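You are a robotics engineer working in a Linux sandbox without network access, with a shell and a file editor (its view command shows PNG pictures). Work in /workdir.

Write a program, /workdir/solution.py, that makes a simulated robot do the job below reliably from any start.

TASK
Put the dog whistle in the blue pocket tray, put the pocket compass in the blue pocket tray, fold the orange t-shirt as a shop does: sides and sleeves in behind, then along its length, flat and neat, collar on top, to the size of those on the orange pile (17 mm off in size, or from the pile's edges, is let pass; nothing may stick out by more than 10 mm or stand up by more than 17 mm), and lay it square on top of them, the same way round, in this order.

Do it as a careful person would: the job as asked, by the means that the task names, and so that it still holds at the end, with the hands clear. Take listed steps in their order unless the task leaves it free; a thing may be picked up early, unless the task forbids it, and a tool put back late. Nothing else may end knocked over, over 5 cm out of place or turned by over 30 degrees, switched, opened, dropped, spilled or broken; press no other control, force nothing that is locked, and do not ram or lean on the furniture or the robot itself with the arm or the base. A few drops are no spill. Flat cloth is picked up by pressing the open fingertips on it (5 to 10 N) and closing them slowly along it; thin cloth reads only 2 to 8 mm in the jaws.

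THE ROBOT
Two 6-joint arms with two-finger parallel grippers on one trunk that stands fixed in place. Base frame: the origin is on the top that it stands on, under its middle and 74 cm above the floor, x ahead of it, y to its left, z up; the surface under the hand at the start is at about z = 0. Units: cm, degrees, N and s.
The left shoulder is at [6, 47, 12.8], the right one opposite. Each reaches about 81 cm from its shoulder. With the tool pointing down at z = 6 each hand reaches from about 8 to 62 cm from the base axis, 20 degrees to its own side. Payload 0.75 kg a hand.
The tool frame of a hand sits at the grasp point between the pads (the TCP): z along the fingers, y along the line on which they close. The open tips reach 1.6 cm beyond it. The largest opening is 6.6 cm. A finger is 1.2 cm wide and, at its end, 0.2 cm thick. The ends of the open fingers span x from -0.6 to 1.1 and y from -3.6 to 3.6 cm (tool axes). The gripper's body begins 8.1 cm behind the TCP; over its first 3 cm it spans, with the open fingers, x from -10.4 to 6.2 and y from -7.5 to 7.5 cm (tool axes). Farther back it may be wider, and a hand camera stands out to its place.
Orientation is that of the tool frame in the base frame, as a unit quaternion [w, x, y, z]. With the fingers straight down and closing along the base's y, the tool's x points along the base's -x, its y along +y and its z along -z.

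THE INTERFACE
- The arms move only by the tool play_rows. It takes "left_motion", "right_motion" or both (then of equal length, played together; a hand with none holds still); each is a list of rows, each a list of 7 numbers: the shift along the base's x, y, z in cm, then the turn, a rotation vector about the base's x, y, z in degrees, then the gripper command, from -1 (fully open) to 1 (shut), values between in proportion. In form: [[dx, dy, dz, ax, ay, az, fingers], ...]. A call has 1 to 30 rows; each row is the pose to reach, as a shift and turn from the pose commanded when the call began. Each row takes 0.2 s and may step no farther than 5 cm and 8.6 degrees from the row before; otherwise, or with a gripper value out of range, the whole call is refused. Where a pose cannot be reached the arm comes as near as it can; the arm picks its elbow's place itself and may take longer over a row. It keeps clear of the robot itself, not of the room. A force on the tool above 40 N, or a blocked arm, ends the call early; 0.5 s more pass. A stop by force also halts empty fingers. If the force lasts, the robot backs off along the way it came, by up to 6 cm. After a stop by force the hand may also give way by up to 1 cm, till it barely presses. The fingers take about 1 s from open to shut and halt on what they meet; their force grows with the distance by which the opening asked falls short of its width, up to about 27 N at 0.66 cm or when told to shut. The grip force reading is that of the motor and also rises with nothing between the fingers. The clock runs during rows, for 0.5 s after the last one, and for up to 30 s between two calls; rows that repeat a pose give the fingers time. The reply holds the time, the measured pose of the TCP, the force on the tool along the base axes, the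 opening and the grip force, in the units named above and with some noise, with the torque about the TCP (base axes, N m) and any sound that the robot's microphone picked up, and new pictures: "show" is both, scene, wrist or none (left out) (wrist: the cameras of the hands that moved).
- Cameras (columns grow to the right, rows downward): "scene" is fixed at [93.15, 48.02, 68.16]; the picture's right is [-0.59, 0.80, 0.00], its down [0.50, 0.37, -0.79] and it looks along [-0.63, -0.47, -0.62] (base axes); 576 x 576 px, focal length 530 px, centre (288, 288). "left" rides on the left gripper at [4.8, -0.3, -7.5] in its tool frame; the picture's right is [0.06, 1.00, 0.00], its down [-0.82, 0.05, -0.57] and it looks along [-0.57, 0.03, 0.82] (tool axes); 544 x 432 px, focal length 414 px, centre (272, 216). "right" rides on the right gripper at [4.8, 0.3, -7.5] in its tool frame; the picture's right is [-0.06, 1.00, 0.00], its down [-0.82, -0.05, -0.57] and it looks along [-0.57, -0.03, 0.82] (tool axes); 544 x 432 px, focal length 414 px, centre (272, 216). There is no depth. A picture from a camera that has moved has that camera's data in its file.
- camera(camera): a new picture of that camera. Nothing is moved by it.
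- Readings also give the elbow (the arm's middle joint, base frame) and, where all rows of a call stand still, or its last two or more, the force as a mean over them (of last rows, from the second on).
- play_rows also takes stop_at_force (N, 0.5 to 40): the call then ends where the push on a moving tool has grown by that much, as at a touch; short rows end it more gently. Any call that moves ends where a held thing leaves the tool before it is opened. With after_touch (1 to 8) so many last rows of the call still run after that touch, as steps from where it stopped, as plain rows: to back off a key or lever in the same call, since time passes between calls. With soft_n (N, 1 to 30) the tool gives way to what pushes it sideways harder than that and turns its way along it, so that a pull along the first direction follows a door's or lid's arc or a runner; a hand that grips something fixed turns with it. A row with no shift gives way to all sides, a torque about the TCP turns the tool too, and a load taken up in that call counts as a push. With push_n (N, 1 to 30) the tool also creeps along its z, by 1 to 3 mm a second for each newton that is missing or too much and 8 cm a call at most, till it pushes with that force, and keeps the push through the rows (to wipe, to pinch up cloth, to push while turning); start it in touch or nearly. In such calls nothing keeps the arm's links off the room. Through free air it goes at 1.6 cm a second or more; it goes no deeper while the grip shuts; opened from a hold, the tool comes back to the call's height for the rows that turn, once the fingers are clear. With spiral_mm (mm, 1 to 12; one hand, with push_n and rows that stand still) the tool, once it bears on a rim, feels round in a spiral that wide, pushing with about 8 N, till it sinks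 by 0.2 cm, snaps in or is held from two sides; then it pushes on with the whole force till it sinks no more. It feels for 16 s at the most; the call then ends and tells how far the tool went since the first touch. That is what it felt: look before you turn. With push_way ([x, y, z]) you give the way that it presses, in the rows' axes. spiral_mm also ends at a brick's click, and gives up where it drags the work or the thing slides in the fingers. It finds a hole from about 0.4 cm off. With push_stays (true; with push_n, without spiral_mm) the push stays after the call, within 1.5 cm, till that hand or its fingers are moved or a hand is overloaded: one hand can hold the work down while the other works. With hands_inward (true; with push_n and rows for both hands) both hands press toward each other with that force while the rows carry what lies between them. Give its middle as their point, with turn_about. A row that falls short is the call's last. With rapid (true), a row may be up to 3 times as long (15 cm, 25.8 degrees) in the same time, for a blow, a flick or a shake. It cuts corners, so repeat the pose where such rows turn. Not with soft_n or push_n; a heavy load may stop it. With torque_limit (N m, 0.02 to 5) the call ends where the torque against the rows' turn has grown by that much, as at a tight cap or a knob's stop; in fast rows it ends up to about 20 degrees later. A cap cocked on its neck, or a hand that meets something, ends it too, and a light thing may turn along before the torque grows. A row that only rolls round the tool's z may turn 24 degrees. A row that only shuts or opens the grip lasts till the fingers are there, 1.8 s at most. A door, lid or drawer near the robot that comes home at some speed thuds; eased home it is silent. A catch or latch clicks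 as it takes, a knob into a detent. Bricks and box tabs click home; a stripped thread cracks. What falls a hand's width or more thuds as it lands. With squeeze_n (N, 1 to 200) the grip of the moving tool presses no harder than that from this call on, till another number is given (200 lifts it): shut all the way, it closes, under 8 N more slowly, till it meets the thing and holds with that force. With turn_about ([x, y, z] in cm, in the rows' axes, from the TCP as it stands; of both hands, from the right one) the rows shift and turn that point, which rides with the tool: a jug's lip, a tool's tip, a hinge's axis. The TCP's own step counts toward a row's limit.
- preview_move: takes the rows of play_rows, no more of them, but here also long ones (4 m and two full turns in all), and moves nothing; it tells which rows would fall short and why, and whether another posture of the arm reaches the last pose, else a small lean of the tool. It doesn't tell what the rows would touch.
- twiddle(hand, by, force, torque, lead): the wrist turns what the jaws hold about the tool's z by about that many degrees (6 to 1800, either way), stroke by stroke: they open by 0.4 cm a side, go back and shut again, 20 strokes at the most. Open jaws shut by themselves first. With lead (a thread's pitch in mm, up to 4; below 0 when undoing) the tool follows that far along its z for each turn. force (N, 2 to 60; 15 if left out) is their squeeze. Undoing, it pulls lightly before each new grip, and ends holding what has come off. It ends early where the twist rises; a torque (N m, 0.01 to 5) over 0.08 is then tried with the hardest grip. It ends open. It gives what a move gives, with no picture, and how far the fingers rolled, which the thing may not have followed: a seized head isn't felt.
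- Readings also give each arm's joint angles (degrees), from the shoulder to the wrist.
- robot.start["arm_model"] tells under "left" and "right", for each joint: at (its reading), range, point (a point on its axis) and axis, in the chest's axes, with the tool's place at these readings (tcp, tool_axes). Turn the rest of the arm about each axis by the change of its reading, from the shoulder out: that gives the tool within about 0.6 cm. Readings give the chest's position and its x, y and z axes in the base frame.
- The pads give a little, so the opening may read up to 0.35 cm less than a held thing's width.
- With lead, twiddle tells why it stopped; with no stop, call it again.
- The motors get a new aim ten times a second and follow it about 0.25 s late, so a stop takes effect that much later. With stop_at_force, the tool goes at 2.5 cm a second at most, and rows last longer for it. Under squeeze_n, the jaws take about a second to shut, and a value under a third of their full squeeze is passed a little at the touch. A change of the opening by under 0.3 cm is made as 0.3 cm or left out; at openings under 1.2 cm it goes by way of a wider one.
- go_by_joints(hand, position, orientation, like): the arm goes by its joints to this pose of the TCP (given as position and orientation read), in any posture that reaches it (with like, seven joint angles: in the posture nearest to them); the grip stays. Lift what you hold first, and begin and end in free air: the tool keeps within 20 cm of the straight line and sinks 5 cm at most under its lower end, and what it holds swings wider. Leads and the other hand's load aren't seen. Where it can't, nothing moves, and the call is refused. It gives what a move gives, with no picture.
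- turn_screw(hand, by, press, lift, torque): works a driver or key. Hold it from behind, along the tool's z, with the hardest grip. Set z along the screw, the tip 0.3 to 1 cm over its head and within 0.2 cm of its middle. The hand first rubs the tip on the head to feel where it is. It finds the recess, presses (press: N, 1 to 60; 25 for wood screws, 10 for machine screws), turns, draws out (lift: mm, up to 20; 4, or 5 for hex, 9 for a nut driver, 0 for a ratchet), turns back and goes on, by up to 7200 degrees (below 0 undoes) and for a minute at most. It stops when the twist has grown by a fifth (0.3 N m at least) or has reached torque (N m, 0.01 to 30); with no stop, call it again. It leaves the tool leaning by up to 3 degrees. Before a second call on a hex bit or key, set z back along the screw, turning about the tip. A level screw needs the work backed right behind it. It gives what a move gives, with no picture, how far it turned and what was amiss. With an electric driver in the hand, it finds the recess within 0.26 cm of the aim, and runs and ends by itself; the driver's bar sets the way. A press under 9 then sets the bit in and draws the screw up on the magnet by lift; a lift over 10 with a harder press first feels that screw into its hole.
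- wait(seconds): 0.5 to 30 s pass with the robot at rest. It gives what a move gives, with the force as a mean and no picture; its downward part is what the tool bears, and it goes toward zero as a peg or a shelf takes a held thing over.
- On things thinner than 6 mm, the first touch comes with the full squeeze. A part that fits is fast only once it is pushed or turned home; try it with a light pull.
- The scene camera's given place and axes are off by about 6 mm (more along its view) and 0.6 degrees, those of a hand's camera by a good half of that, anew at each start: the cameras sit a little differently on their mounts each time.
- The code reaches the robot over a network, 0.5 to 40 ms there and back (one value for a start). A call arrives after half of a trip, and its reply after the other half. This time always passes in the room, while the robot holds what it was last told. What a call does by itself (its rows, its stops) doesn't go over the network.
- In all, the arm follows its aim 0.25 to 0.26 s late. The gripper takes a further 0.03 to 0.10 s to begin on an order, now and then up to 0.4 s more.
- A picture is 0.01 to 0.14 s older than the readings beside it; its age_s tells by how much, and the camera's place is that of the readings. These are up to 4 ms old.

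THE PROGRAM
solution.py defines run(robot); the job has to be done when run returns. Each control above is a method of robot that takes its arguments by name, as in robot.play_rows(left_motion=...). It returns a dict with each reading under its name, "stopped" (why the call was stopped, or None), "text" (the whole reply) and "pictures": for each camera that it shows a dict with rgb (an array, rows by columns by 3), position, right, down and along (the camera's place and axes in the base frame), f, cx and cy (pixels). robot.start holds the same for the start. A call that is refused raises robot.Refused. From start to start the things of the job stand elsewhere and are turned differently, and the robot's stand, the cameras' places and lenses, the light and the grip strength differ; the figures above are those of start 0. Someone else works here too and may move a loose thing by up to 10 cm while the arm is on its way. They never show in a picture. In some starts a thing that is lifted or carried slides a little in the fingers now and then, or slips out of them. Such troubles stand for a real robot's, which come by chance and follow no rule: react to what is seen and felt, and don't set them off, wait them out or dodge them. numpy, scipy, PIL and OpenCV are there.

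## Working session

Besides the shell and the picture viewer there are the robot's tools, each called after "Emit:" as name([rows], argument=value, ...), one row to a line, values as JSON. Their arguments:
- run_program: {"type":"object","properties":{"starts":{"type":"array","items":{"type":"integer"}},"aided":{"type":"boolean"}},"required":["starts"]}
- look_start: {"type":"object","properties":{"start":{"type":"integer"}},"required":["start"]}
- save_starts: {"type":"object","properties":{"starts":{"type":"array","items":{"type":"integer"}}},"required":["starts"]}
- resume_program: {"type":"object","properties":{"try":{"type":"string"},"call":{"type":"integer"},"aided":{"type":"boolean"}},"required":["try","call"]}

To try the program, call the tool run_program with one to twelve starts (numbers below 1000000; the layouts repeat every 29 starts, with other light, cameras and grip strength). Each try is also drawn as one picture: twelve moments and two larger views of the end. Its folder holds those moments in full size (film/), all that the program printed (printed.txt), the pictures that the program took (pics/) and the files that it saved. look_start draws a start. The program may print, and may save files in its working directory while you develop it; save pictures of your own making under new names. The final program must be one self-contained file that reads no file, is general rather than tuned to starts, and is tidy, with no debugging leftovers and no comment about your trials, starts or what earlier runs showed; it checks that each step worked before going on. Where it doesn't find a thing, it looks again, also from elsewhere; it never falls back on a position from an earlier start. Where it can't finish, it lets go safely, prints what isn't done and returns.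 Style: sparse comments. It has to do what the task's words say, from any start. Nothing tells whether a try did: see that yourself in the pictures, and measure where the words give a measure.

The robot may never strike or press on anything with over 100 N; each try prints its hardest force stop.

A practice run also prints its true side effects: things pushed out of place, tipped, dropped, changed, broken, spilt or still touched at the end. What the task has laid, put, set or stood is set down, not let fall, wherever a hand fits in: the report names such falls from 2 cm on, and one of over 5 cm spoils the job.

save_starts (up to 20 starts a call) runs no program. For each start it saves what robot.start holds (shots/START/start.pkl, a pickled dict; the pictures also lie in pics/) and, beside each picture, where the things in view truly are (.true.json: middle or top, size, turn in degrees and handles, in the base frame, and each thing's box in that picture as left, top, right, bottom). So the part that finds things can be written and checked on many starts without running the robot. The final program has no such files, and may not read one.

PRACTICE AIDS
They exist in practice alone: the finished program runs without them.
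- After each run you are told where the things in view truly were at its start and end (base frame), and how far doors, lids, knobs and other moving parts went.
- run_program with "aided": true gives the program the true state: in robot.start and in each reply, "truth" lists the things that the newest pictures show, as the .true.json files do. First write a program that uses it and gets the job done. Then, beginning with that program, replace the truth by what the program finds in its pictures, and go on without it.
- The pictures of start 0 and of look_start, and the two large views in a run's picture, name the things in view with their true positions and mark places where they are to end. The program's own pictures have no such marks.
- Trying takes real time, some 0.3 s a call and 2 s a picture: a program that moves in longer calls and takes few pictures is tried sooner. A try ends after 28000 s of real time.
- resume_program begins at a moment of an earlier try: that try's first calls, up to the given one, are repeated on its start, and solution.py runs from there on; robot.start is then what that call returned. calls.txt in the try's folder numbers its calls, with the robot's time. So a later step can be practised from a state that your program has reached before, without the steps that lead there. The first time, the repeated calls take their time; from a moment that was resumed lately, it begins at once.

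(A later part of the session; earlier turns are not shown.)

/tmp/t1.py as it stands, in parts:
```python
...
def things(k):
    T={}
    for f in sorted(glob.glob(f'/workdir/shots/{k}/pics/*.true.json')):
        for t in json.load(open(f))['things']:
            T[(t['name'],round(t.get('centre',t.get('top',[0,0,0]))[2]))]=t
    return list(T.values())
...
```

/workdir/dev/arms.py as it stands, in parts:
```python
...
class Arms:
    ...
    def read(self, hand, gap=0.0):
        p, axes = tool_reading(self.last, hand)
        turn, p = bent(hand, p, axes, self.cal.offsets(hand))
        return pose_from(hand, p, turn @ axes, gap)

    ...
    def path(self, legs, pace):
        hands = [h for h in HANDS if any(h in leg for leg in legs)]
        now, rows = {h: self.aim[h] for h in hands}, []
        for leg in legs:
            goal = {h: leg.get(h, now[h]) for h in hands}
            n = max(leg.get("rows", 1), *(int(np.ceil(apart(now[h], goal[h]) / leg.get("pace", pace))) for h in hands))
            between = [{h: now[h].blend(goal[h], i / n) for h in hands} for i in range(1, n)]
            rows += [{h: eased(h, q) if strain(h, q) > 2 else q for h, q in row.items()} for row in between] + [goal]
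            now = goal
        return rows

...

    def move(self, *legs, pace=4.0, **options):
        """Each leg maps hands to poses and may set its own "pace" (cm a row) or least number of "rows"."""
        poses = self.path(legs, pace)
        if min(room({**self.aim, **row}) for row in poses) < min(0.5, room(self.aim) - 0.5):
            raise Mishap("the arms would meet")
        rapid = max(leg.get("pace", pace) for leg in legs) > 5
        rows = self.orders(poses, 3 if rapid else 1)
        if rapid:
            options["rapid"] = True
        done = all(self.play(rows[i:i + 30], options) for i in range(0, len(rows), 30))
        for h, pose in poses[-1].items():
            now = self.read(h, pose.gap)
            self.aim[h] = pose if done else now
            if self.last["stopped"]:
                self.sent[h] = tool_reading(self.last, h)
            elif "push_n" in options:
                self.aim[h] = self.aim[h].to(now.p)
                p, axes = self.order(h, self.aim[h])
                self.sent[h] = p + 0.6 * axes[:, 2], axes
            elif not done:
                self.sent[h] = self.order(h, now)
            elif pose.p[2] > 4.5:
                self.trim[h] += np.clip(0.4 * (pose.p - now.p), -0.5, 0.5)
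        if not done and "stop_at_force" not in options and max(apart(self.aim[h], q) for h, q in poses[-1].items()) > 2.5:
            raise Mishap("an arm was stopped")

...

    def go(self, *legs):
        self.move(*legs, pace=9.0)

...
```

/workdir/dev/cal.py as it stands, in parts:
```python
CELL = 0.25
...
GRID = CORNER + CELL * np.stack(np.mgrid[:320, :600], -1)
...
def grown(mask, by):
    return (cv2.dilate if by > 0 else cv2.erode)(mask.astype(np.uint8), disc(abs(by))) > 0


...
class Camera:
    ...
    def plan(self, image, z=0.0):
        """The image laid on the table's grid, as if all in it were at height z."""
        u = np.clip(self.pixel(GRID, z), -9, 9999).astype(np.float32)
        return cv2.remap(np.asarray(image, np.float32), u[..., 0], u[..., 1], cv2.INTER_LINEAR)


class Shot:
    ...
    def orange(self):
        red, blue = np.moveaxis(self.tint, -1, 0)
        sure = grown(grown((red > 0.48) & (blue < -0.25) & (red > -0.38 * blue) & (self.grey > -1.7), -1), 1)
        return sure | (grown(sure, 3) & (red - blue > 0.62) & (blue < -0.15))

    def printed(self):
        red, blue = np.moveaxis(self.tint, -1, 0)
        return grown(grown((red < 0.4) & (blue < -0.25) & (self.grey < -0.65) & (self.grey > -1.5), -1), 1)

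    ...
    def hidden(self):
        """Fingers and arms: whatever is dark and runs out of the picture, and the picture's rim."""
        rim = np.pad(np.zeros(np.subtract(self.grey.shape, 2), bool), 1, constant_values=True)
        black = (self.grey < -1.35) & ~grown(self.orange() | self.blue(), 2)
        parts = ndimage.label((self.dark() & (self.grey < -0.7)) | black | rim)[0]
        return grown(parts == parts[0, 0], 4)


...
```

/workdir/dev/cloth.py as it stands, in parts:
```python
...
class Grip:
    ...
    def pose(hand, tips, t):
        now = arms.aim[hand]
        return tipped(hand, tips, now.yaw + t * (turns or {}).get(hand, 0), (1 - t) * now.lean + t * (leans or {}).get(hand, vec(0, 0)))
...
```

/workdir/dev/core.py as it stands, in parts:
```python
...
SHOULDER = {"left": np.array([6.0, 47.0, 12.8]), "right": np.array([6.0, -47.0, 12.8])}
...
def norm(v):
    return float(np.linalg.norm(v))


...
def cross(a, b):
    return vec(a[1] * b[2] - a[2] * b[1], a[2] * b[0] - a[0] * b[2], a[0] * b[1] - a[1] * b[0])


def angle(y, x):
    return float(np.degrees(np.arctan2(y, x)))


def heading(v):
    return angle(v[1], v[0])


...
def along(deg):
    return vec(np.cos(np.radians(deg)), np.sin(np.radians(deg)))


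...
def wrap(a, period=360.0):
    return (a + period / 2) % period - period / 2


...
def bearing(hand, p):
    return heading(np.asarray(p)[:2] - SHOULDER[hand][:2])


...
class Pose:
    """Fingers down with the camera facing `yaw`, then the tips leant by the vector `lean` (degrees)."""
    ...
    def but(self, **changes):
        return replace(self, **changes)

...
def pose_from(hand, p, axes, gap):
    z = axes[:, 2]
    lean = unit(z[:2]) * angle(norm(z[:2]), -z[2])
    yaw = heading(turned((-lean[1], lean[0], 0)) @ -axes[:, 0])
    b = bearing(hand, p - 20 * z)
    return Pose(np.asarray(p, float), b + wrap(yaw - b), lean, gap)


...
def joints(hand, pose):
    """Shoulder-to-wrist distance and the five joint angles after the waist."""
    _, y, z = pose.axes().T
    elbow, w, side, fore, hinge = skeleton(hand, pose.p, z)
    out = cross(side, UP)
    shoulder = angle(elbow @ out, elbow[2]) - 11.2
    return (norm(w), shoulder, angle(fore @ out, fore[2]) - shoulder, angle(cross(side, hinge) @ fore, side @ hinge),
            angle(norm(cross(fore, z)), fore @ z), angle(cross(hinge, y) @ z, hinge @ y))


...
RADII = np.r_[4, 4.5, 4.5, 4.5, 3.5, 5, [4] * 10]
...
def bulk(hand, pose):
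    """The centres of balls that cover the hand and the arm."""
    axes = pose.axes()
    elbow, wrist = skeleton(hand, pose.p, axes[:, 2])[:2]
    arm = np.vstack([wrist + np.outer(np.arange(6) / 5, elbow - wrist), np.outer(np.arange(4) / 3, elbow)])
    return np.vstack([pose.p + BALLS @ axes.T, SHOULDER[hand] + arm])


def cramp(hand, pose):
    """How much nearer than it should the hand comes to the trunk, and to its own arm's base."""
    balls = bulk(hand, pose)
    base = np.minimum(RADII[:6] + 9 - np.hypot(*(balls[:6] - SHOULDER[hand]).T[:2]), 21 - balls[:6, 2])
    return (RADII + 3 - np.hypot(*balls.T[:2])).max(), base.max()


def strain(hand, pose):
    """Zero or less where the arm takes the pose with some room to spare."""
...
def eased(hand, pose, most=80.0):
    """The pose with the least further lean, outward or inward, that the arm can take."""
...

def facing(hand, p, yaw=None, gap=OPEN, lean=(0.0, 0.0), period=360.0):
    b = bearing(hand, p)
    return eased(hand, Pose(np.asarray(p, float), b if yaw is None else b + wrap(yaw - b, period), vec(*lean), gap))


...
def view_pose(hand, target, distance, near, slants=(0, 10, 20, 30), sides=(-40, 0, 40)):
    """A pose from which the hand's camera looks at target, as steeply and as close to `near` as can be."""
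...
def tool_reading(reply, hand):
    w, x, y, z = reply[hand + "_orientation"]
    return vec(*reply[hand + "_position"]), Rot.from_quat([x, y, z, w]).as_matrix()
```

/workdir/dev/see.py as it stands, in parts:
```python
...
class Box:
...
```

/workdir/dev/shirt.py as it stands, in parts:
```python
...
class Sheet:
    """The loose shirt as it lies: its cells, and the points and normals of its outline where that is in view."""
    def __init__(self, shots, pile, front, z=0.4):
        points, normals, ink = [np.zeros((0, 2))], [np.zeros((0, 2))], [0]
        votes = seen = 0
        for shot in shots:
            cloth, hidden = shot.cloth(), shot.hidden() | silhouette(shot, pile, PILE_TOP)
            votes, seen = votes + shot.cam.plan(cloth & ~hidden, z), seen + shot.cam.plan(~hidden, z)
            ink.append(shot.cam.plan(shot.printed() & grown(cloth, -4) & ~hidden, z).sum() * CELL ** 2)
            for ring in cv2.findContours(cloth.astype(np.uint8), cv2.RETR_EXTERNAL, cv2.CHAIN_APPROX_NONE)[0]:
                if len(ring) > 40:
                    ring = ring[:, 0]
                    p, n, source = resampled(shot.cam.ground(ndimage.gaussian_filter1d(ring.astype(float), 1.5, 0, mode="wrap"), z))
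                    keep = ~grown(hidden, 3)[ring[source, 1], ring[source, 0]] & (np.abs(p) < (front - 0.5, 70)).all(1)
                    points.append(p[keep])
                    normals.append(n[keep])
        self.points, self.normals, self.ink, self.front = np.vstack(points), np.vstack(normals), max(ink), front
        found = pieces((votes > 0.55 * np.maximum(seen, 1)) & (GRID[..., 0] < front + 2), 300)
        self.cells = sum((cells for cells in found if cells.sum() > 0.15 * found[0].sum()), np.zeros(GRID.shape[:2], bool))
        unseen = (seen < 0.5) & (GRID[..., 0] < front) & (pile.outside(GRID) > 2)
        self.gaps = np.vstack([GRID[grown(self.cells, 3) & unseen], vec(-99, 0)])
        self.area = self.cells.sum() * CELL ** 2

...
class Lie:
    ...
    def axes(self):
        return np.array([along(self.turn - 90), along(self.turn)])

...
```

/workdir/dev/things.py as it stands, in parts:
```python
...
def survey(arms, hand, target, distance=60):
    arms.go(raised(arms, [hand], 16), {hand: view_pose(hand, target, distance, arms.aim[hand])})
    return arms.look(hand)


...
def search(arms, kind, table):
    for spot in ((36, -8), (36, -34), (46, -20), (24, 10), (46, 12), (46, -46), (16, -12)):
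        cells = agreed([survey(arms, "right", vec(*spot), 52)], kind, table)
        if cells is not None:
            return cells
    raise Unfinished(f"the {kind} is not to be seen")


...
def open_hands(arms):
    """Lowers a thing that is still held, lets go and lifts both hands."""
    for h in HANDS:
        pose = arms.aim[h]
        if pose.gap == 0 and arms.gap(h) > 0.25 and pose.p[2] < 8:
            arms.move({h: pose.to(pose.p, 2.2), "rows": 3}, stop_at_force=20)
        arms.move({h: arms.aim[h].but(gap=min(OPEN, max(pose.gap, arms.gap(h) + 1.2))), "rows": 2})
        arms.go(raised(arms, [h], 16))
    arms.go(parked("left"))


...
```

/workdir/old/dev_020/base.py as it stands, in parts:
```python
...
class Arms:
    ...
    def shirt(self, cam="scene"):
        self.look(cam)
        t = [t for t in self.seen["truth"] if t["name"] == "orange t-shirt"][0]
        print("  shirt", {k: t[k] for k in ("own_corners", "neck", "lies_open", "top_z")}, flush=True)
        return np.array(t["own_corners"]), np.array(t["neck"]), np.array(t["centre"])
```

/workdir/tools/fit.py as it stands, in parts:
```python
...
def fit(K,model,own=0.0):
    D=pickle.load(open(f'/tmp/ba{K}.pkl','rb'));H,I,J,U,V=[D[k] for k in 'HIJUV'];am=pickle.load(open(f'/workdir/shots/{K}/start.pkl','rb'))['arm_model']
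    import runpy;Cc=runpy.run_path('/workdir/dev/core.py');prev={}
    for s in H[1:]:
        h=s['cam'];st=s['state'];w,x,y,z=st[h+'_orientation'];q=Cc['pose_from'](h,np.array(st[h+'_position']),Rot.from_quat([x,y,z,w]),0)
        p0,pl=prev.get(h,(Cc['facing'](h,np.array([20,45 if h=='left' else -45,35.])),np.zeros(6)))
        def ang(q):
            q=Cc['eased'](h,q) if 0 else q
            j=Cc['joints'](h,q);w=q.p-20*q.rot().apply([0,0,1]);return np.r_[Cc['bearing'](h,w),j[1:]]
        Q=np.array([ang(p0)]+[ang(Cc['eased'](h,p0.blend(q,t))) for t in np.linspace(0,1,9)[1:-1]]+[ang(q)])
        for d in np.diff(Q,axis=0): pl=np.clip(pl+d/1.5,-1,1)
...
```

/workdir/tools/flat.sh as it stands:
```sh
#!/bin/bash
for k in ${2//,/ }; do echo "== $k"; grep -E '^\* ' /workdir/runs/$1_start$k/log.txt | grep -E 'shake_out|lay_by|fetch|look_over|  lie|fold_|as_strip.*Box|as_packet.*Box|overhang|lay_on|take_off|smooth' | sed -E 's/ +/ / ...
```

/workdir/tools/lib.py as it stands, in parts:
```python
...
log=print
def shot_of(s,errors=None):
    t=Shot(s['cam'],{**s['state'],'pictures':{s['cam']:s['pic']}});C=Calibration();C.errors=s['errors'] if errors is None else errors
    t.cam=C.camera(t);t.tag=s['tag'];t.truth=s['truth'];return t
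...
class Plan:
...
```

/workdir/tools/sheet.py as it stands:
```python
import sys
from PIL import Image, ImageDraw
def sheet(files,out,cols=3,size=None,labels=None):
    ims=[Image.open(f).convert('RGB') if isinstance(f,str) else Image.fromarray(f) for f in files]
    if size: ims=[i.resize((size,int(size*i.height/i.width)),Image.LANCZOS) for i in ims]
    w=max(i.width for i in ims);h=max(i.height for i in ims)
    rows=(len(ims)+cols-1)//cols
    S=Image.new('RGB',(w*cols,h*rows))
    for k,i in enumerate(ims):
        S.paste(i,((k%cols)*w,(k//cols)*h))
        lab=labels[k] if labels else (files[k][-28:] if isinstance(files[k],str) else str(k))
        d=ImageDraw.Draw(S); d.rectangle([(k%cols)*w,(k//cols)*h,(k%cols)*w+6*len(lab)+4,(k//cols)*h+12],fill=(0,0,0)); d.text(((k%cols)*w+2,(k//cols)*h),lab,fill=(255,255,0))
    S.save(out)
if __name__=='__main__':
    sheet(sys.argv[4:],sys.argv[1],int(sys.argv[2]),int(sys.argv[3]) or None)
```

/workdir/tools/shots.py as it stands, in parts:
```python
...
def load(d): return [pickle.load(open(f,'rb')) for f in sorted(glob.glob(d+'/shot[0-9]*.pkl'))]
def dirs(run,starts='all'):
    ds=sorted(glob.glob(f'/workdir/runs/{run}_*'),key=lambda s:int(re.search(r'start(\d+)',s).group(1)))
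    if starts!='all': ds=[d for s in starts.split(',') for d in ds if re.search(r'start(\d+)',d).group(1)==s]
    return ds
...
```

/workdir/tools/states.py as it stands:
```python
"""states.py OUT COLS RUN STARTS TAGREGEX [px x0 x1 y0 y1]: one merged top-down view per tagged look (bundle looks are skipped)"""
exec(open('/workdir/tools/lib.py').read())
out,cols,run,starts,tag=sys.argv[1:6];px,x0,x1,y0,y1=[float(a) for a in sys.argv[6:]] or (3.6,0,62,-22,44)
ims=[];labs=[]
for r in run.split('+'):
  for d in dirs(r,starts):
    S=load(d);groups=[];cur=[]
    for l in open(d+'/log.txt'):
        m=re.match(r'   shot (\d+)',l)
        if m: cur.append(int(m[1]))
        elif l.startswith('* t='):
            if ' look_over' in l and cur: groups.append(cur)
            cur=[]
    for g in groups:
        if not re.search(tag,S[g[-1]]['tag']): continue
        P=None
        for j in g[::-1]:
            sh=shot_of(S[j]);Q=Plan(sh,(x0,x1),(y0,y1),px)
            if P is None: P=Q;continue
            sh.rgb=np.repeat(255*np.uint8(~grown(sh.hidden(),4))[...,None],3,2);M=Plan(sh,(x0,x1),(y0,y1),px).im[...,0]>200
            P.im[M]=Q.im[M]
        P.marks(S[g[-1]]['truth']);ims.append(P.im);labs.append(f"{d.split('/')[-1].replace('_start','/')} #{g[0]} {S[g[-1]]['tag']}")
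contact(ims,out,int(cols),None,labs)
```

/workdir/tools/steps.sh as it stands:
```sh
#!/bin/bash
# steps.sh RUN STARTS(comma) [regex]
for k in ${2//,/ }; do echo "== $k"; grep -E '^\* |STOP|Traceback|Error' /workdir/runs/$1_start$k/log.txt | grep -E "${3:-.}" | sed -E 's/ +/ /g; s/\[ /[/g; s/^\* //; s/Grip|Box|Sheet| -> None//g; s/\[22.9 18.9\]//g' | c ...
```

```bash
cd /workdir; cat > /tmp/p1.py <<'E'
exec(open('/workdir/tools/lib.py').read())
out=pickle.load(open('/workdir/runs/023_start0/prev.pkl','rb'))
Q=[Pose(**q) for q,_ in out];bad=np.array(['meet the robot' in t for _,t in out]);j=np.array(['at its end' in t for _,t in out])
near=np.arange(len(Q))%3<2
from collections import Counter
print(Counter(re.findall(r'row [\d, ]+ \(row \d: joint \d',t)[0] for _,t in out if 'at its end' in t))
for name,m in(('base',near),('trunk',~near)):
    c=np.array([cramp('left',q) for q in Q])[:,int(name=='base')]
    print(name,'bad',bad[m].sum(),'of',m.sum(),'cramp of bad',np.sort(c[m&bad])[:12].round(1),'ok with cramp>0',(m&~bad&(c>0)).sum())
d=np.array([norm(q.p[:2]-SHOULDER['left'][:2]) for q in Q])
for q,dd in sorted([(q,dd) for q,dd,b,n in zip(Q,d,bad,near) if b and n],key=lambda a:-a[1])[:22]:
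    b=bearing('left',q.p);print('d %.1f z %.1f bearing %.0f roll %.0f lean out %.0f side %.0f gap %.1f cramp %.1f'%(dd,q.p[2],b,wrap(q.yaw-b),q.lean@along(b),q.lean@along(b+90),q.gap,cramp('left',q)[1]),np.round(joints('left',q)))
print()
for q in [q for q,b,n in zip(Q,bad,near) if b and not n][:8]:
    b=heading(q.p);print('d %.1f z %.1f bearing %.0f roll %.0f lean out %.0f side %.0f cramp %.1f'%(norm(q.p[:2]),q.p[2],b,wrap(q.yaw-b),q.lean@along(b),q.lean@along(b+90),cramp('left',q)[0]))
E
python3 /tmp/p1.py
```

```text
Counter({'row 3, 4, 5 (row 3: joint 6': 76, 'row 4, 5 (row 4: joint 6': 2, 'row 3, 4, 5 (row 3: joint 5': 1, 'row 4 (row 4: joint 5': 1})
base bad 102 of 600 cramp of bad [-3.2 -3.1 -3.  -2.6 -2.6 -2.5 -2.3 -2.1 -1.6 -1.6 -1.5 -1.4] ok with cramp>0 42
trunk bad 11 of 300 cramp of bad [0.2 0.2 0.3 0.8 0.8 0.8 1.  1.  1.  1.5 1.5] ok with cramp>0 34
d 22.0 z 1.5 bearing -50 roll -134 lean out 29 side 21 gap 4.2 cramp -0.5 [ 15. -14. 163.  69.  35.  45.]
d 21.9 z 3.6 bearing -69 roll 148 lean out 24 side -14 gap 4.2 cramp 0.1 [ 17. -23. 159. -43.  32. -93.]
d 21.9 z 1.9 bearing -17 roll 149 lean out 25 side -15 gap 4.2 cramp 0.3 [ 16. -18. 161. -53.  29. -83.]
d 21.1 z 1.4 bearing -36 roll -40 lean out 37 side -30 gap 0.3 cramp 1.0 [ 14.  -5. 165. -78.  49. 154.]
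d 20.2 z 4.3 bearing -5 roll 137 lean out 21 side -20 gap 0.3 cramp -0.0 [ 17. -25. 158. -42.  43. -80.]
d 20.0 z 2.3 bearing -16 roll -48 lean out 27 side -30 gap 4.2 cramp 1.0 [ 16. -12. 161. -60.  48. 137.]
d 20.0 z 3.5 bearing -53 roll 45 lean out 27 side 27 gap 0.3 cramp 1.0 [  16.  -19.  161.   56.   47. -125.]
d 19.8 z 4.1 bearing -51 roll 55 lean out 23 side 33 gap 0.3 cramp 0.5 [  18.  -14.  157.   51.   55. -133.]
d 19.8 z 3.0 bearing -36 roll 60 lean out 19 side 32 gap 0.3 cramp -0.0 [  18.  -11.  156.   49.   53. -134.]
d 19.3 z 1.8 bearing -19 roll 144 lean out 15 side -10 gap 4.2 cramp 1.0 [  17.  -22.  159.  -25.   33. -110.]
d 19.3 z 3.5 bearing -77 roll -73 lean out 12 side -40 gap 0.3 cramp -1.0 [ 21.  -5. 151. -44.  62. 144.]
d 18.9 z 3.0 bearing -88 roll 138 lean out 14 side -13 gap 0.3 cramp 0.4 [  17.  -25.  158.  -27.   39. -101.]
d 18.7 z 1.7 bearing -40 roll -142 lean out 15 side 12 gap 4.2 cramp 1.3 [ 16. -23. 160.  29.  34. 103.]
d 18.3 z 2.2 bearing -68 roll -70 lean out 10 side -26 gap 0.3 cramp 0.2 [ 19. -13. 155. -37.  50. 127.]
d 18.3 z 1.8 bearing -10 roll 99 lean out 3 side -21 gap 4.2 cramp -0.6 [ 20. -12. 153. -28.  49. -56.]
d 18.2 z 3.6 bearing -16 roll -94 lean out 12 side -8 gap 4.2 cramp 1.3 [ 18. -28. 157. -16.  41. 116.]
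d 18.2 z 2.4 bearing -6 roll 78 lean out 13 side 14 gap 4.2 cramp 1.5 [  17.  -23.  159.   28.   40. -119.]
d 18.2 z 2.3 bearing -37 roll 82 lean out 7 side 46 gap 0.3 cramp -1.4 [  22.    2.  149.   42.   65. -154.]
d 17.9 z 1.5 bearing -48 roll -64 lean out 15 side -30 gap 4.2 cramp 1.3 [ 17. -11. 158. -45.  50. 136.]
d 17.8 z 1.7 bearing -62 roll 10 lean out 21 side 29 gap 0.3 cramp 0.5 [ 15. -14. 162.  51.  48. -91.]
d 17.8 z 2.0 bearing -52 roll -66 lean out 13 side -29 gap 0.3 cramp 1.2 [ 18. -13. 157. -42.  51. 134.]
d 17.6 z 3.3 bearing -23 roll -80 lean out 6 side -38 gap 4.2 cramp -0.3 [ 21.  -7. 151. -38.  62. 144.]

d 10.2 z 4.5 bearing -2 roll -98 lean out 12 side -36 cramp 1.0
d 10.5 z 2.5 bearing 80 roll -94 lean out 0 side 2 cramp 1.0
d 10.0 z 2.2 bearing 26 roll -98 lean out -2 side -15 cramp 0.2
d 9.6 z 6.2 bearing 82 roll -76 lean out 20 side 33 cramp 0.8
d 13.2 z 6.1 bearing 86 roll 163 lean out 5 side -2 cramp 1.5
d 10.6 z 2.3 bearing 74 roll -69 lean out 1 side -3 cramp 0.8
d 9.7 z 3.2 bearing -17 roll -62 lean out -1 side 1 cramp 0.8
d 10.1 z 3.3 bearing 78 roll -94 lean out -3 side -14 cramp 0.2
```

```bash
cd /workdir; cat >> /tmp/p1.py <<'E'
print()
m=near&~j
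F={}
F['wrist']=np.array([joints('left',q)[0] for q in Q])
F['tipd']=d
for z in (8,12,16): F['axis%d'%z]=np.array([norm((q.p-z*q.axes()[:,2]-SHOULDER['left'])[:2]) for q in Q])
F['balls3']=np.array([(np.linalg.norm(bulk('left',q)[:6]-SHOULDER['left'],axis=1)-RADII[:6]).min() for q in Q])
F['balls2']=np.array([(np.linalg.norm((bulk('left',q)[:6]-SHOULDER['left'])[:,:2],axis=1)-RADII[:6]).min() for q in Q])
for k,f in F.items():
    t=f[m&bad].max();t9=np.percentile(f[m&bad],95);print(k,'max bad %.1f'%t,'ok lost',(m&~bad&(f<t)).sum(),'| 95%% %.1f'%t9,(m&~bad&(f<t9)).sum(),'of',(m&~bad).sum())
best=[]
for x in range(-8,9,2):
  for z in range(4,21,2):
    for h in (0,4,8):
      f=np.array([norm(q.p+q.axes()@(x,0,-z)-SHOULDER['left']-(0,0,h)) for q in Q]);t=f[m&bad].max();best.append(((m&~bad&(f<t)).sum(),x,z,h,round(t,1)))
print(sorted(best)[:6])
E
python3 /tmp/p1.py | tail -9
```

```text
wrist max bad 26.0 ok lost 339 | 95% 23.4 229 of 463
tipd max bad 22.0 ok lost 385 | 95% 20.0 247 of 463
axis8 max bad 18.8 ok lost 131 | 95% 18.5 100 of 463
axis12 max bad 20.8 ok lost 244 | 95% 19.3 153 of 463
axis16 max bad 23.1 ok lost 325 | 95% 20.8 224 of 463
balls3 max bad 12.9 ok lost 240 | 95% 11.5 160 of 463
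balls2 max bad 12.2 ok lost 213 | 95% 11.4 162 of 463
[(np.int64(152), -2, 6, 0, np.float64(19.8)), (np.int64(163), -2, 8, 0, np.float64(19.8)), (np.int64(171), 0, 8, 0, np.float64(19.6)), (np.int64(198), -2, 10, 0, np.float64(20.2)), (np.int64(200), -2, 6, 4, np.float64(21.7)), (np.int64(205), 0, 10, 0, np.float64(20.0))]
```

```bash
cd /workdir; export OMP_NUM_THREADS=1; python3 tools/states.py view/a.png 8 022 1,3,4,24,7,16,28,13 'left|length' 7 8 60 -12 15 && echo ok; tools/steps.sh 022 1,3,4,24,7,16,28,13 'right_edge|as_strip.*Box|as_packet.*Box|as_half.*Lie' | sed -E 's/t=[0-9.]+ //; s/\(area [0-9]+ ink [0-9]+\)//' | uniq | paste -sd' ' | sed 's/==/\n==/g' | cut -c1-420
```

```text
ok

== 1 right_edge  Lie([55.8 2.4] 181) -> (-8.9 -8.3) as_half  -> Lie([55.8 2.4] 181) right_edge  Lie([55.8 2.4] 181) -> (-8.9 -8.3) as_strip  -> ([33.2 1.2] -177 [44.4 18.8]) as_packet  -> ([44.1 2. ] -174 [20.9 19.1]) 
== 3 right_edge  Lie([55.6 1.8] 180) -> (-8.8 -7.8) as_half  -> Lie([55.6 1.8] 180) right_edge  Lie([55.6 1.8] 180) -> (-8.8 -7.8) as_strip  -> ([33.5 2.4] 180 [44.5 18.8]) as_packet  -> ([44.2 2.2] -179 [21.5 19.5]) 
== 4 right_edge  Lie([55. 0.] 179) -> (-9.0 -7.7) as_half  -> Lie([55. 0.] 179) right_edge  Lie([55. 0.] 179) -> (-9.0 -7.7) as_strip  -> ([32.4 0. ] -180 [44.2 18.3]) as_packet  -> ([43.2 0.1] -176 [21.7 19. ]) 
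== 24 right_edge  Lie([55.8 2.9] 182) -> (-8.6 -8.7) as_half  -> Lie([55.8 2.9] 182) right_edge  Lie([55.8 2.9] 182) -> (-8.6 -8.7) as_strip  -> ([33.5 2. ] -178 [44.3 18.5]) as_packet  -> ([44.2 1.9] 180 [21. 19.8]) 
== 7 right_edge  Lie([54.9 2.6] 182) -> (-8.9 -8.5) as_half  -> Lie([54.9 2.6] 182) right_edge  Lie([54.9 2.6] 182) -> (-8.9 -8.5) as_strip  -> ([32.9 1.6] -177 [43.7 18.7]) as_packet  -> ([43.3 2.3] -175 [21.8 18.8]) 
== 16 right_edge  Lie([55.9 1.6] 179) -> (-9.0 -8.9) as_half  -> Lie([55.9 1.6] 179) right_edge  Lie([55.9 1.6] 179) -> (-9.0 -8.9) right_edge  Lie([55.5 9. ] 194) -> (-8.4 -9.0) as_half  -> Lie([55.5 9. ] 194) right_edge  Lie([55.5 9. ] 194) -> (-8.4 -9.0) as_strip  -> ([34. 3.7] -165 [44. 19.4]) right_edge  Lie([54.9 1.1] 180) -> (-8.9 -8.4) as_half  -> Lie([54.9 1.1] 180) right_edge  Lie([54.9 1.1] 180) -> (-8.9 -
== 28 right_edge  Lie([56.9 4.7] 186) -> (-8.6 -8.2) as_half  -> Lie([56.9 4.7] 186) right_edge  Lie([56.9 4.7] 186) -> (-8.6 -8.2) as_strip  -> ([34.5 3.8] -176 [44.4 19.1]) as_packet  -> ([45.6 4.3] -174 [21.9 19.8]) 
== 13 right_edge  Lie([53.4 0.6] 178) -> (-8.5 -8.7) as_half  -> Lie([53.4 0.6] 178) right_edge  Lie([53.4 0.6] 178) -> (-8.5 -8.7) as_strip  -> ([31.7 1.2] -179 [44.3 18.8]) as_packet  -> ([43.1 0.4] 180 [21.6 20.2])
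```

View /workdir/view/a.png

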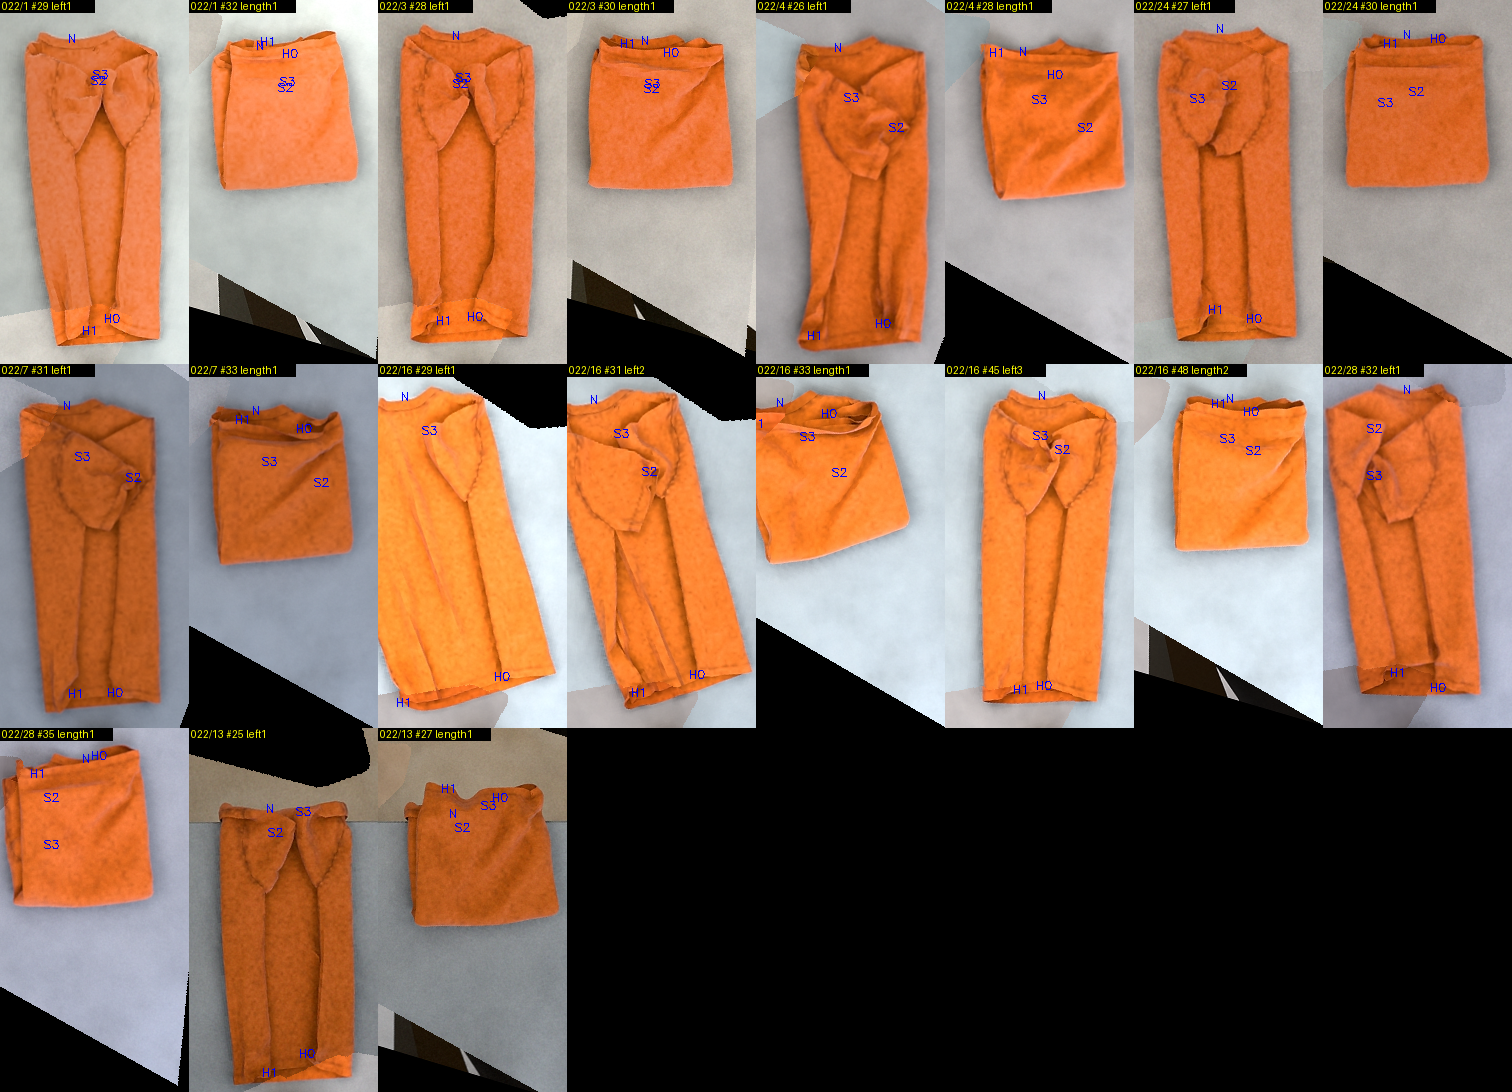

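```bash
cd /workdir; for k in 1 3 4 13 16 24; do echo == $k; grep -E 'slide_pile|shirt \{|   pile ' runs/022_start$k/log.txt | tail -9 | sed -E "s/'size.*'neck'/neck/; s/'lies_open.*'top_z'/top/; s/\[22.9 18.9\]//g; s/ +/ /g" | tail -7| cut -c1-130 | paste -sd' ' ; tail -12 runs/022_start$k/log.txt >/dev/null; grep ' push ' runs/022_start$k/log.txt | tail -1 | cut -c1-120; done; python3 - <<'E'
import pickle,numpy as np
L=pickle.load(open('/workdir/tools/layouts.pkl','rb'))
print([(k,*p['centre'].round().astype(int).tolist(),int(np.degrees(np.arctan(p['axis'][1]/p['axis'][0])))) for k,(p,t) in L.items() if p])
E
```

```text
== 1
 shirt {'centre': [20.6, -0.7, 5.6], neck: [8.8, -1.1, 4.3], top: 7.9}  pile [19.7, -0.6, 3.1] 99.0  pile [18.6, -2.3, 1.0] 95.0 * t=377.1 slide_pile Box([20.2 -1.1] 7 ) Box([ 33. -49.4] 5 ) (Box([ 54.1 -46.6] 95 [15.2 10.2])) 5.6 5 -> None  shirt {'centre': [33.7, -47.7, 5.5], neck: [22.0, -48.0, 4.3], top: 7.9}  pile [32.9, -47.2, 3.1] 97.0  pile [31.7, -48.7, 1.0] 94.0
 t=392.0 r=1943 push r p=[ 33.3 -48.6   6.7] e=[0. 0. 0.] tr=[3.2 3.1 2.6] F=[-9.  6. 10.] w=6.6
== 3
 shirt {'centre': [21.7, 0.8, 5.6], neck: [9.2, 2.5, 4.3], top: 8.4}  pile [19.3, 0.5, 3.1] 92.0  pile [18.2, -0.4, 1.0] 90.0 * t=364.4 slide_pile Box([19.8 0.5] 2 ) Box([ 32.1 -47.9] 11 ) (Box([ 53.2 -45.4] 96 [15.1 10.1])) 5.6 5 -> None  shirt {'centre': [34.6, -46.5, 5.5], neck: [21.8, -46.7, 4.3], top: 8.5}  pile [32.2, -47.0, 3.1] 101.0  pile [31.1, -48.6, 1.0] 98.0
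 t=381.3 r=1864 push r p=[ 32.4 -47.5   6.4] e=[0. 0. 0.] tr=[3.5 2.6 4. ] F=[-10.   5.  10.] w=6.6
== 4
 shirt {'centre': [19.9, -1.3, 5.4], neck: [7.1, 2.8, 4.3], top: 7.8}  pile [18.2, -0.8, 3.1] 94.0  pile [18.0, -2.9, 1.0] 93.0 * t=367.4 slide_pile Box([18.9 -1.1] 2 ) Box([ 31. -39.9] -24 ) (Box([ 52.3 -33.7] 87 [15.1 10.2])) 5.6 10 -> None  shirt {'centre': [31.2, -38.1, 5.3], neck: [19.6, -31.6, 4.3], top: 8.3}  pile [29.7, -36.5, 3.1] 83.0  pile [29.4, -37.7, 1.0] 82.0
 t=382.1 r=1793 push r p=[ 31.3 -39.    6.2] e=[0. 0. 0.] tr=[2.4 3.6 2.9] F=[ 5. 10. 15.] w=6.52
== 13
 shirt {'centre': [18.8, -0.5, 5.6], neck: [5.9, 2.9, 4.3], top: 7.9}  pile [17.5, -0.5, 3.1] 88.0  pile [16.2, -1.2, 1.0] 85.0 * t=338.2 slide_pile Box([17.6 -0.9] -2 ) Box([ 6.3 -24.6] -2 ) (Box([ 28.2 -37.2] 86 [15.1 10.2])) 5.6 5 -> None  shirt {'centre': [7.4, -23.5, 5.6], neck: [-5.5, -20.3, 4.3], top: 8.0}  pile [6.0, -23.5, 3.1] 90.0  pile [4.8, -24.3, 1.0] 86.0
 t=351.2 r=1935 push r p=[  6.5 -23.9   6.7] e=[0. 0. 0.] tr=[2.2 3.8 4.9] F=[ 5. 12. 12.] w=6.54
== 16
 shirt {'centre': [22.3, 0.3, 5.6], neck: [9.9, 1.7, 4.3], top: 7.9}  pile [20.2, 0.5, 3.1] 89.0  pile [19.3, -0.4, 1.0] 86.0 * t=601.5 slide_pile Box([20.3 0. ] -1 ) Box([ 22.1 -25.7] -4 ) (Box([ 49.3 -31.8] 79 [15.1 10.1])) 5.6 10 -> None  shirt {'centre': [24.1, -24.2, 5.6], neck: [11.7, -22.3, 4.3], top: 7.8}  pile [22.1, -23.6, 3.1] 86.0  pile [21.2, -24.2, 1.0] 84.0
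 t=611.4 r=2911 push r p=[ 22.2 -24.7   6.8] e=[0. 0. 0.] tr=[5.7 7.3 7.7] F=[ 4. 13. 16.] w=6.47
== 24
 shirt {'centre': [22.0, 1.2, 5.3], neck: [9.8, 3.9, 4.3], top: 7.7}  pile [20.7, 2.0, 3.1] 91.0  pile [19.8, 1.0, 1.0] 88.0 * t=360.3 slide_pile Box([20.2 1.6] 1 ) Box([ 31.1 -52.5] -3 ) (Box([ 51.8 -47.8] 77 [15.2 10.2])) 5.6 10 -> None  shirt {'centre': [33.0, -51.2, 5.1], neck: [20.8, -48.0, 4.3], top: 8.1}  pile [31.9, -49.9, 3.1] 87.0  pile [30.8, -50.6, 1.0] 84.0
 t=373.6 r=1766 push r p=[ 31.6 -51.6   6.3] e=[0. 0. 0.] tr=[3.4 3.2 2.7] F=[-11.  10.  16.] w=6.61
[(0, 24, -27, -13), (1, 33, -49, 4), (2, 29, -32, -16), (3, 32, -48, 11), (4, 30, -40, -24), (5, 25, -28, -14), (6, 24, -28, -20), (7, 32, -28, -29), (8, 31, -31, -16), (9, 23, -27, -18), (10, 24, -28, -11), (11, 28, -25, 12), (12, 15, -28, -24), (13, 6, -24, -4), (14, 16, -22, -17), (15, 31, -31, 12), (16, 22, -26, -4), (18, 31, -37, 12), (19, 30, -28, 29), (20, 21, -23, -14), (21, 31, -27, 3), (22, 30, -27, 13), (23, 11, -21, 18), (24, 32, -52, -3), (25, 30, -26, 13), (26, 29, -24, -3), (27, 22, -27, 22), (28, 31, -45, -2)]
```

```bash
cd /workdir
cat > /tmp/p2.py <<'E'
exec(open('/workdir/tools/lib.py').read())
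d=dirs('022','16')[0];S=load(d);ims=[];labs=[]
for j in (26,27,28,29,30,31):
    s=shot_of(S[j]);o=s.orange();m=(s.rgb[...,0]>200)&(s.rgb[...,2]<110)
    print(j,s.tag,s.name,np.percentile(s.rgb[m],(10,50,90),axis=0).astype(int).tolist(),(100*np.percentile(s.tint[m],(10,50,90),axis=0)).astype(int).tolist(),round(o[m].mean(),2),round(s.hidden()[m].mean(),2))
    im=s.rgb.copy();im[o^grown(o,-1)]=(0,0,255);ims.append(im);labs.append(str(j))
contact(ims,'view/a.png',6,None,labs)
E
python3 /tmp/p2.py; grep -n "look_over" runs/022_start16/log.txt | head -8
```

```text
26 hem1 left [[251, 130, 41], [255, 144, 55], [255, 152, 66]] [[56, -111], [60, -94], [69, -79]] 1.0 0.02
27 right1 left [[251, 143, 48], [255, 168, 64], [255, 177, 75]] [[37, -107], [42, -92], [55, -80]] 0.35 0.0
28 right1 right [[238, 110, 36], [255, 124, 48], [255, 132, 59]] [[60, -105], [66, -89], [72, -75]] 1.0 0.01
29 left1 left [[251, 133, 43], [255, 154, 58], [255, 163, 68]] [[49, -112], [54, -96], [66, -83]] 1.0 0.01
30 left1 right [[230, 105, 32], [254, 120, 45], [255, 127, 56]] [[64, -112], [69, -92], [74, -77]] 1.0 0.03
31 left2 left [[221, 111, 34], [253, 130, 48], [255, 139, 58]] [[65, -115], [69, -96], [74, -83]] 1.0 0.02
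66:* t=106.1 look_over [42.9 39. ] 46 -> Sheet(area 347 ink 0)
86:* t=156.7 look_over [32. 10.] -> Sheet(area 535 ink 19)
106:* t=200.0 look_over [32. 10.] -> Sheet(area 1343 ink 5)
121:* t=225.5 look_over [32. 10.] -> Sheet(area 1418 ink 2)
138:* t=249.2 look_over [34.3  1.5] 64 0.4 -> Sheet(area 375 ink 0)
155:* t=273.1 look_over [34.3  1.5] 56 1.0 -> Sheet(area 1055 ink 0)
173:* t=295.3 look_over [34.3  1.5] 56 1.0 -> Sheet(area 806 ink 0)
187:* t=317.1 look_over [44.3  1.5] 46 1.5 -> Sheet(area 422 ink 0)
```

```bash
cd /workdir; cat tools/shots.py | head -20; for r in 013_start0 014_start0 019_start0 020_start0 020_start7; do echo $r; grep -h '  shot' runs/$r/log.txt | awk '{print $3,$4}' | uniq -c | awk '{printf "%s:%s:%s ",$1,$2,$3}' | cut -c1-700; echo; done; ls runs | awk -F_ '{print $1}' | uniq -c | paste -sd' '; df -h /workdir | tail -1
```

```text
"""shots.py OUT COLS SIZE RUN STARTS(comma|all) CAMS(comma|hand) TAGREGEX [idx...]  contact sheet of tagged shots"""
import sys,glob,pickle,re,numpy as np,cv2
sys.path.insert(0,'/workdir/tools')
from sheet import sheet
def load(d): return [pickle.load(open(f,'rb')) for f in sorted(glob.glob(d+'/shot[0-9]*.pkl'))]
def dirs(run,starts='all'):
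    ds=sorted(glob.glob(f'/workdir/runs/{run}_*'),key=lambda s:int(re.search(r'start(\d+)',s).group(1)))
    if starts!='all': ds=[d for s in starts.split(',') for d in ds if re.search(r'start(\d+)',d).group(1)==s]
    return ds
def proj(c,P):
    q=np.array(P,float)-c['position']; z=q@c['along']
    return np.array([c['cx']+c['f']*(q@c['right'])/z,c['cy']+c['f']*(q@c['down'])/z]).T
if __name__=='__main__':
    out,cols,size,run,starts,cams,tag=sys.argv[1:8]; idx=[int(a) for a in sys.argv[8:]]
    cams=('left','right') if cams=='hand' else cams.split(',')
    ims=[];labs=[]
    for d in dirs(run,starts):
        S=[(i,s) for i,s in enumerate(load(d)) if s['cam'] in cams and re.search(tag,s['tag'])]
        for i,s in ([S[j] for j in idx if -len(S)<=j<len(S)] if idx else S):
            im=np.ascontiguousarray(s['pic']['rgb']).copy()
013_start0
1:left:cal 1:right:cal 1:left:cal 1:right:cal 1:left:cal 1:right:cal 1:left:cal 1:right:cal 1:scene:cal 1:left:cal 1:right:cal 6:right:stow 2:left:flat0 1:scene:flat0 1:right:bundle 1:left:flat1 1:right:flat1 1:scene:flat1 1:right:bundle 2:left:flat2 1:scene:flat2 1:right:bundle 1:left:flat3 1:scene:flat3 1:left:flat4 1:scene:flat4 1:right:bundle 1:left:flat5 1:right:flat5 1:scene:flat5 1:right:bundle 

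014_start0
1:left:cal 1:right:cal 1:left:cal 1:right:cal 1:left:cal 1:right:cal 1:left:cal 1:right:cal 1:scene:cal 1:left:cal 1:right:cal 6:right:stow 2:left:flat0 1:scene:flat0 1:right:bundle 1:left:flat1 1:scene:flat1 1:scene:hang 1:left:spread 1:right:spread 1:scene:spread 1:scene:hang 1:left:side0 1:right:side0 1:scene:side0 1:scene:hang 1:left:side1 1:right:side1 1:scene:side1 

019_start0
1:left:cal 1:right:cal 1:left:cal 1:right:cal 1:left:cal 1:right:cal 1:left:cal 1:right:cal 1:scene:cal 1:left:cal 1:right:cal 6:right:stow 2:left:flat0 1:scene:flat0 1:right:bundle 1:left:flat1 1:right:flat1 1:scene:flat1 1:scene:hang 1:left:peek 1:right:peek 1:scene:peek 1:left:spread 1:right:spread 1:left:spread 1:scene:spread 1:right:peek 1:scene:peek 1:right:peek 1:scene:peek 1:scene:step 1:right:peek 1:scene:peek 1:right:peek 1:scene:peek 1:scene:step 1:left:side0 1:right:side0 1:left:side0 1:scene:side0 1:left:peek 1:scene:peek 1:left:peek 1:scene:peek 1:scene:step 1:left:peek 1:scene:peek 1:left:peek 1:scene:peek 1:scene:step 1:left:side1 1:right:side1 1:left:side1 1:scene:side1 1:le

020_start0
1:left:cal 1:right:cal 1:left:cal 1:right:cal 1:left:cal 1:right:cal 1:left:cal 1:right:cal 1:scene:cal 1:left:cal 1:right:cal 6:right:stow 2:left:flat0 1:scene:flat0 1:right:bundle 1:left:flat1 1:right:flat1 1:scene:flat1 1:right:bundle 1:left:flat2 1:right:flat2 1:scene:flat2 1:left:spread 1:right:spread 1:left:spread 1:scene:spread 1:left:side0 1:right:side0 1:left:side0 1:scene:side0 1:left:slid 1:right:slid 1:scene:slid 1:left:side1 1:right:side1 1:left:side1 1:scene:side1 1:left:packet 1:right:packet 1:scene:packet 4:right:pile 1:left:peek 1:right:peek 1:scene:peek 1:left:peek 1:right:peek 1:scene:peek 1:left:peek 1:right:peek 1:scene:peek 2:right:piled 1:scene:piled 2:right:back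 1:sce

020_start7
1:left:cal 1:right:cal 1:left:cal 1:right:cal 1:left:cal 1:right:cal 1:left:cal 1:right:cal 1:scene:cal 1:left:cal 1:right:cal 9:right:stow 1:left:flat0 1:scene:flat0 1:right:bundle 1:left:flat1 1:right:flat1 1:scene:flat1 1:left:flat2 1:right:flat2 1:scene:flat2 1:right:bundle 1:left:flat3 1:right:flat3 1:scene:flat3 1:right:bundle 

      1 003       2 004      10 005       9 006      12 007       1 008       1 009       6 010       1 011      10 012      11 013      11 014       1 015       1 016       6 017       1 018      12 019      12 020       1 021      12 022       1 023
/dev/vda        252G  6.1G   76G   8% /
```

```bash
cd /workdir; cp -r dev dev_022; python3 - <<'E'
import re
def sub(f,a,b):
    s=open(f).read();assert s.count(a)==1,(f,a,s.count(a));open(f,'w').write(s.replace(a,b))
c='dev/core.py'
sub(c,'''    b = bearing(hand, p - 20 * z)
    return Pose(np.asarray(p, float), b + wrap(yaw - b), lean, gap)
''','''    pose = Pose(np.asarray(p, float), yaw, lean, gap)
    return pose.but(yaw=yaw + 360 * round(joints(hand, pose)[5] / 360))
''')
sub(c,'''    shoulder = angle(elbow @ out, elbow[2]) - 11.2
''','''    shoulder, wound = angle(elbow @ out, elbow[2]) - 11.2, heading(w) - pose.yaw
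''')
sub(c,'''angle(cross(hinge, y) @ z, hinge @ y))''','''wound + wrap(angle(cross(hinge, y) @ z, hinge @ y) - wound))''')
sub(c,'''    balls = bulk(hand, pose)
    base = np.minimum(RADII[:6] + 9 - np.hypot(*(balls[:6] - SHOULDER[hand]).T[:2]), 21 - balls[:6, 2])
    return (RADII + 3 - np.hypot(*balls.T[:2])).max(), base.max()
''','''    palm = pose.p - 8 * pose.axes()[:, 2]
    return (RADII + 3.5 - np.hypot(*bulk(hand, pose).T[:2])).max(), min(19.8 - norm((palm - SHOULDER[hand])[:2]), 27 - palm[2])
''')
sub(c,'''def facing(''','''def unwound(hand, pose):
    roll = joints(hand, pose)[5]
    return pose.but(yaw=pose.yaw + roll - np.clip(roll, -165, 165))


def facing(''')
a='dev/arms.py'
sub(a,"{h: eased(h, q) if strain(h, q) > 2 else q for h, q in row.items()}","{h: unwound(h, eased(h, unwound(h, q))) if strain(h, q) > 2 else q for h, q in row.items()}")
sub(a,'''    def move(self, *legs, pace=4.0, **options):''','''    def move(self, *legs, pace=4.0, strict=True, **options):''')
sub(a,"self.sent[h] = tool_reading(self.last, h)","self.sent[h], self.trim[h] = tool_reading(self.last, h), np.zeros(3)")
sub(a,'''if not done and "stop_at_force" not in options and max''','''if strict and not done and max''')
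sub(a,'''    def go(self, *legs):
        self.move(*legs, pace=9.0)''','''    def go(self, *legs, strict=True):
        self.move(*legs, pace=9.0, strict=strict)''')
sub('dev/cal.py','''        sure = grown(grown((red > 0.48) & (blue < -0.25) & (red > -0.38 * blue) & (self.grey > -1.7), -1), 1)
''','''        glaring = (self.rgb[..., 0] > 250) & (red > 0.27) & (blue < -0.55)
        sure = grown(grown(glaring | (red > 0.48) & (blue < -0.25) & (red > -0.38 * blue) & (self.grey > -1.7), -1), 1)
''')
s='dev/shirt.py'
sub(s,'''        points, normals, ink = [np.zeros((0, 2))], [np.zeros((0, 2))], [0]
        votes = seen = 0
''','''        points, normals = [np.zeros((0, 2))], [np.zeros((0, 2))]
        votes = seen = ink = 0
''')
sub(s,'''            ink.append(shot.cam.plan(shot.printed() & grown(cloth, -4) & ~hidden, z).sum() * CELL ** 2)
''','''            ink = np.maximum(ink, shot.cam.plan(shot.printed() & grown(cloth, -4) & ~hidden, z))
''')
sub(s,"np.vstack(normals), max(ink), front","np.vstack(normals), GRID[ink > 0.5], front")
sub('dev/things.py','''stop_at_force=20)''','''strict=False, stop_at_force=20)''')
sub('dev/things.py','''view_pose(hand, target, distance, arms.aim[hand])})
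    return''','''view_pose(hand, target, distance, arms.aim[hand])}, strict=False)
    return''')
E
cat > tools/dataset.py <<'E'
"""collects the flatten states of several runs as Sheets with their truth in /tmp/states.pkl"""
exec(open('/workdir/tools/lib.py').read())
L=pickle.load(open('/workdir/tools/layouts.pkl','rb'));out=[]
for run in sys.argv[1].split(','):
  for d in dirs(run):
    k=int(d.split('start')[-1])%29;S=load(d);groups=[];cur=[]
    if k not in L or L[k][0] is None: continue
    if run>='022':
        for l in open(d+'/log.txt'):
            m=re.match(r'   shot (\d+)',l)
            if m: cur.append(int(m[1]))
            elif l.startswith('* t='):
                if ' look_over' in l and cur and re.search('shake|cuffs|hem',S[cur[-1]]['tag']): groups.append(cur)
                cur=[]
    else:
        for t in dict.fromkeys(s['tag'] for s in S if re.match(r'flat[1-9]|spread',s['tag'])): groups.append([i for i,s in enumerate(S) if s['tag']==t and s['cam']!='scene'][:3])
    last=None
    for g in groups:
        T=[t for j in g for t in S[j]['truth'] or [] if t['name']=='orange t-shirt' and 'own_corners' in t]
        if not T: continue
        C=np.array(T[0]['own_corners']+[T[0]['neck']])[:,:2]
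        if last is not None and np.abs(C-last).max()<1.5: continue
        last=C;sh=Sheet([shot_of(S[j]) for j in g],Box(**L[k][0]),{12:54,13:48,14:57,20:56,23:51}.get(k,61.5))
        if sh.area>100: out.append((f'{run}/{k} #{g[0]}',vars(sh),C,cv2.resize(Plan(shot_of(S[g[0]]),(0,62),(-22,44),3).im,None,fx=1,fy=1)))
pickle.dump(out,open('/tmp/states.pkl','wb'));print(len(out))
E
export OMP_NUM_THREADS=1; time python3 tools/dataset.py 013,014,019,020,022
```

```text
183
real	1m27.365s
user	1m17.230s
sys	0m10.357s
```

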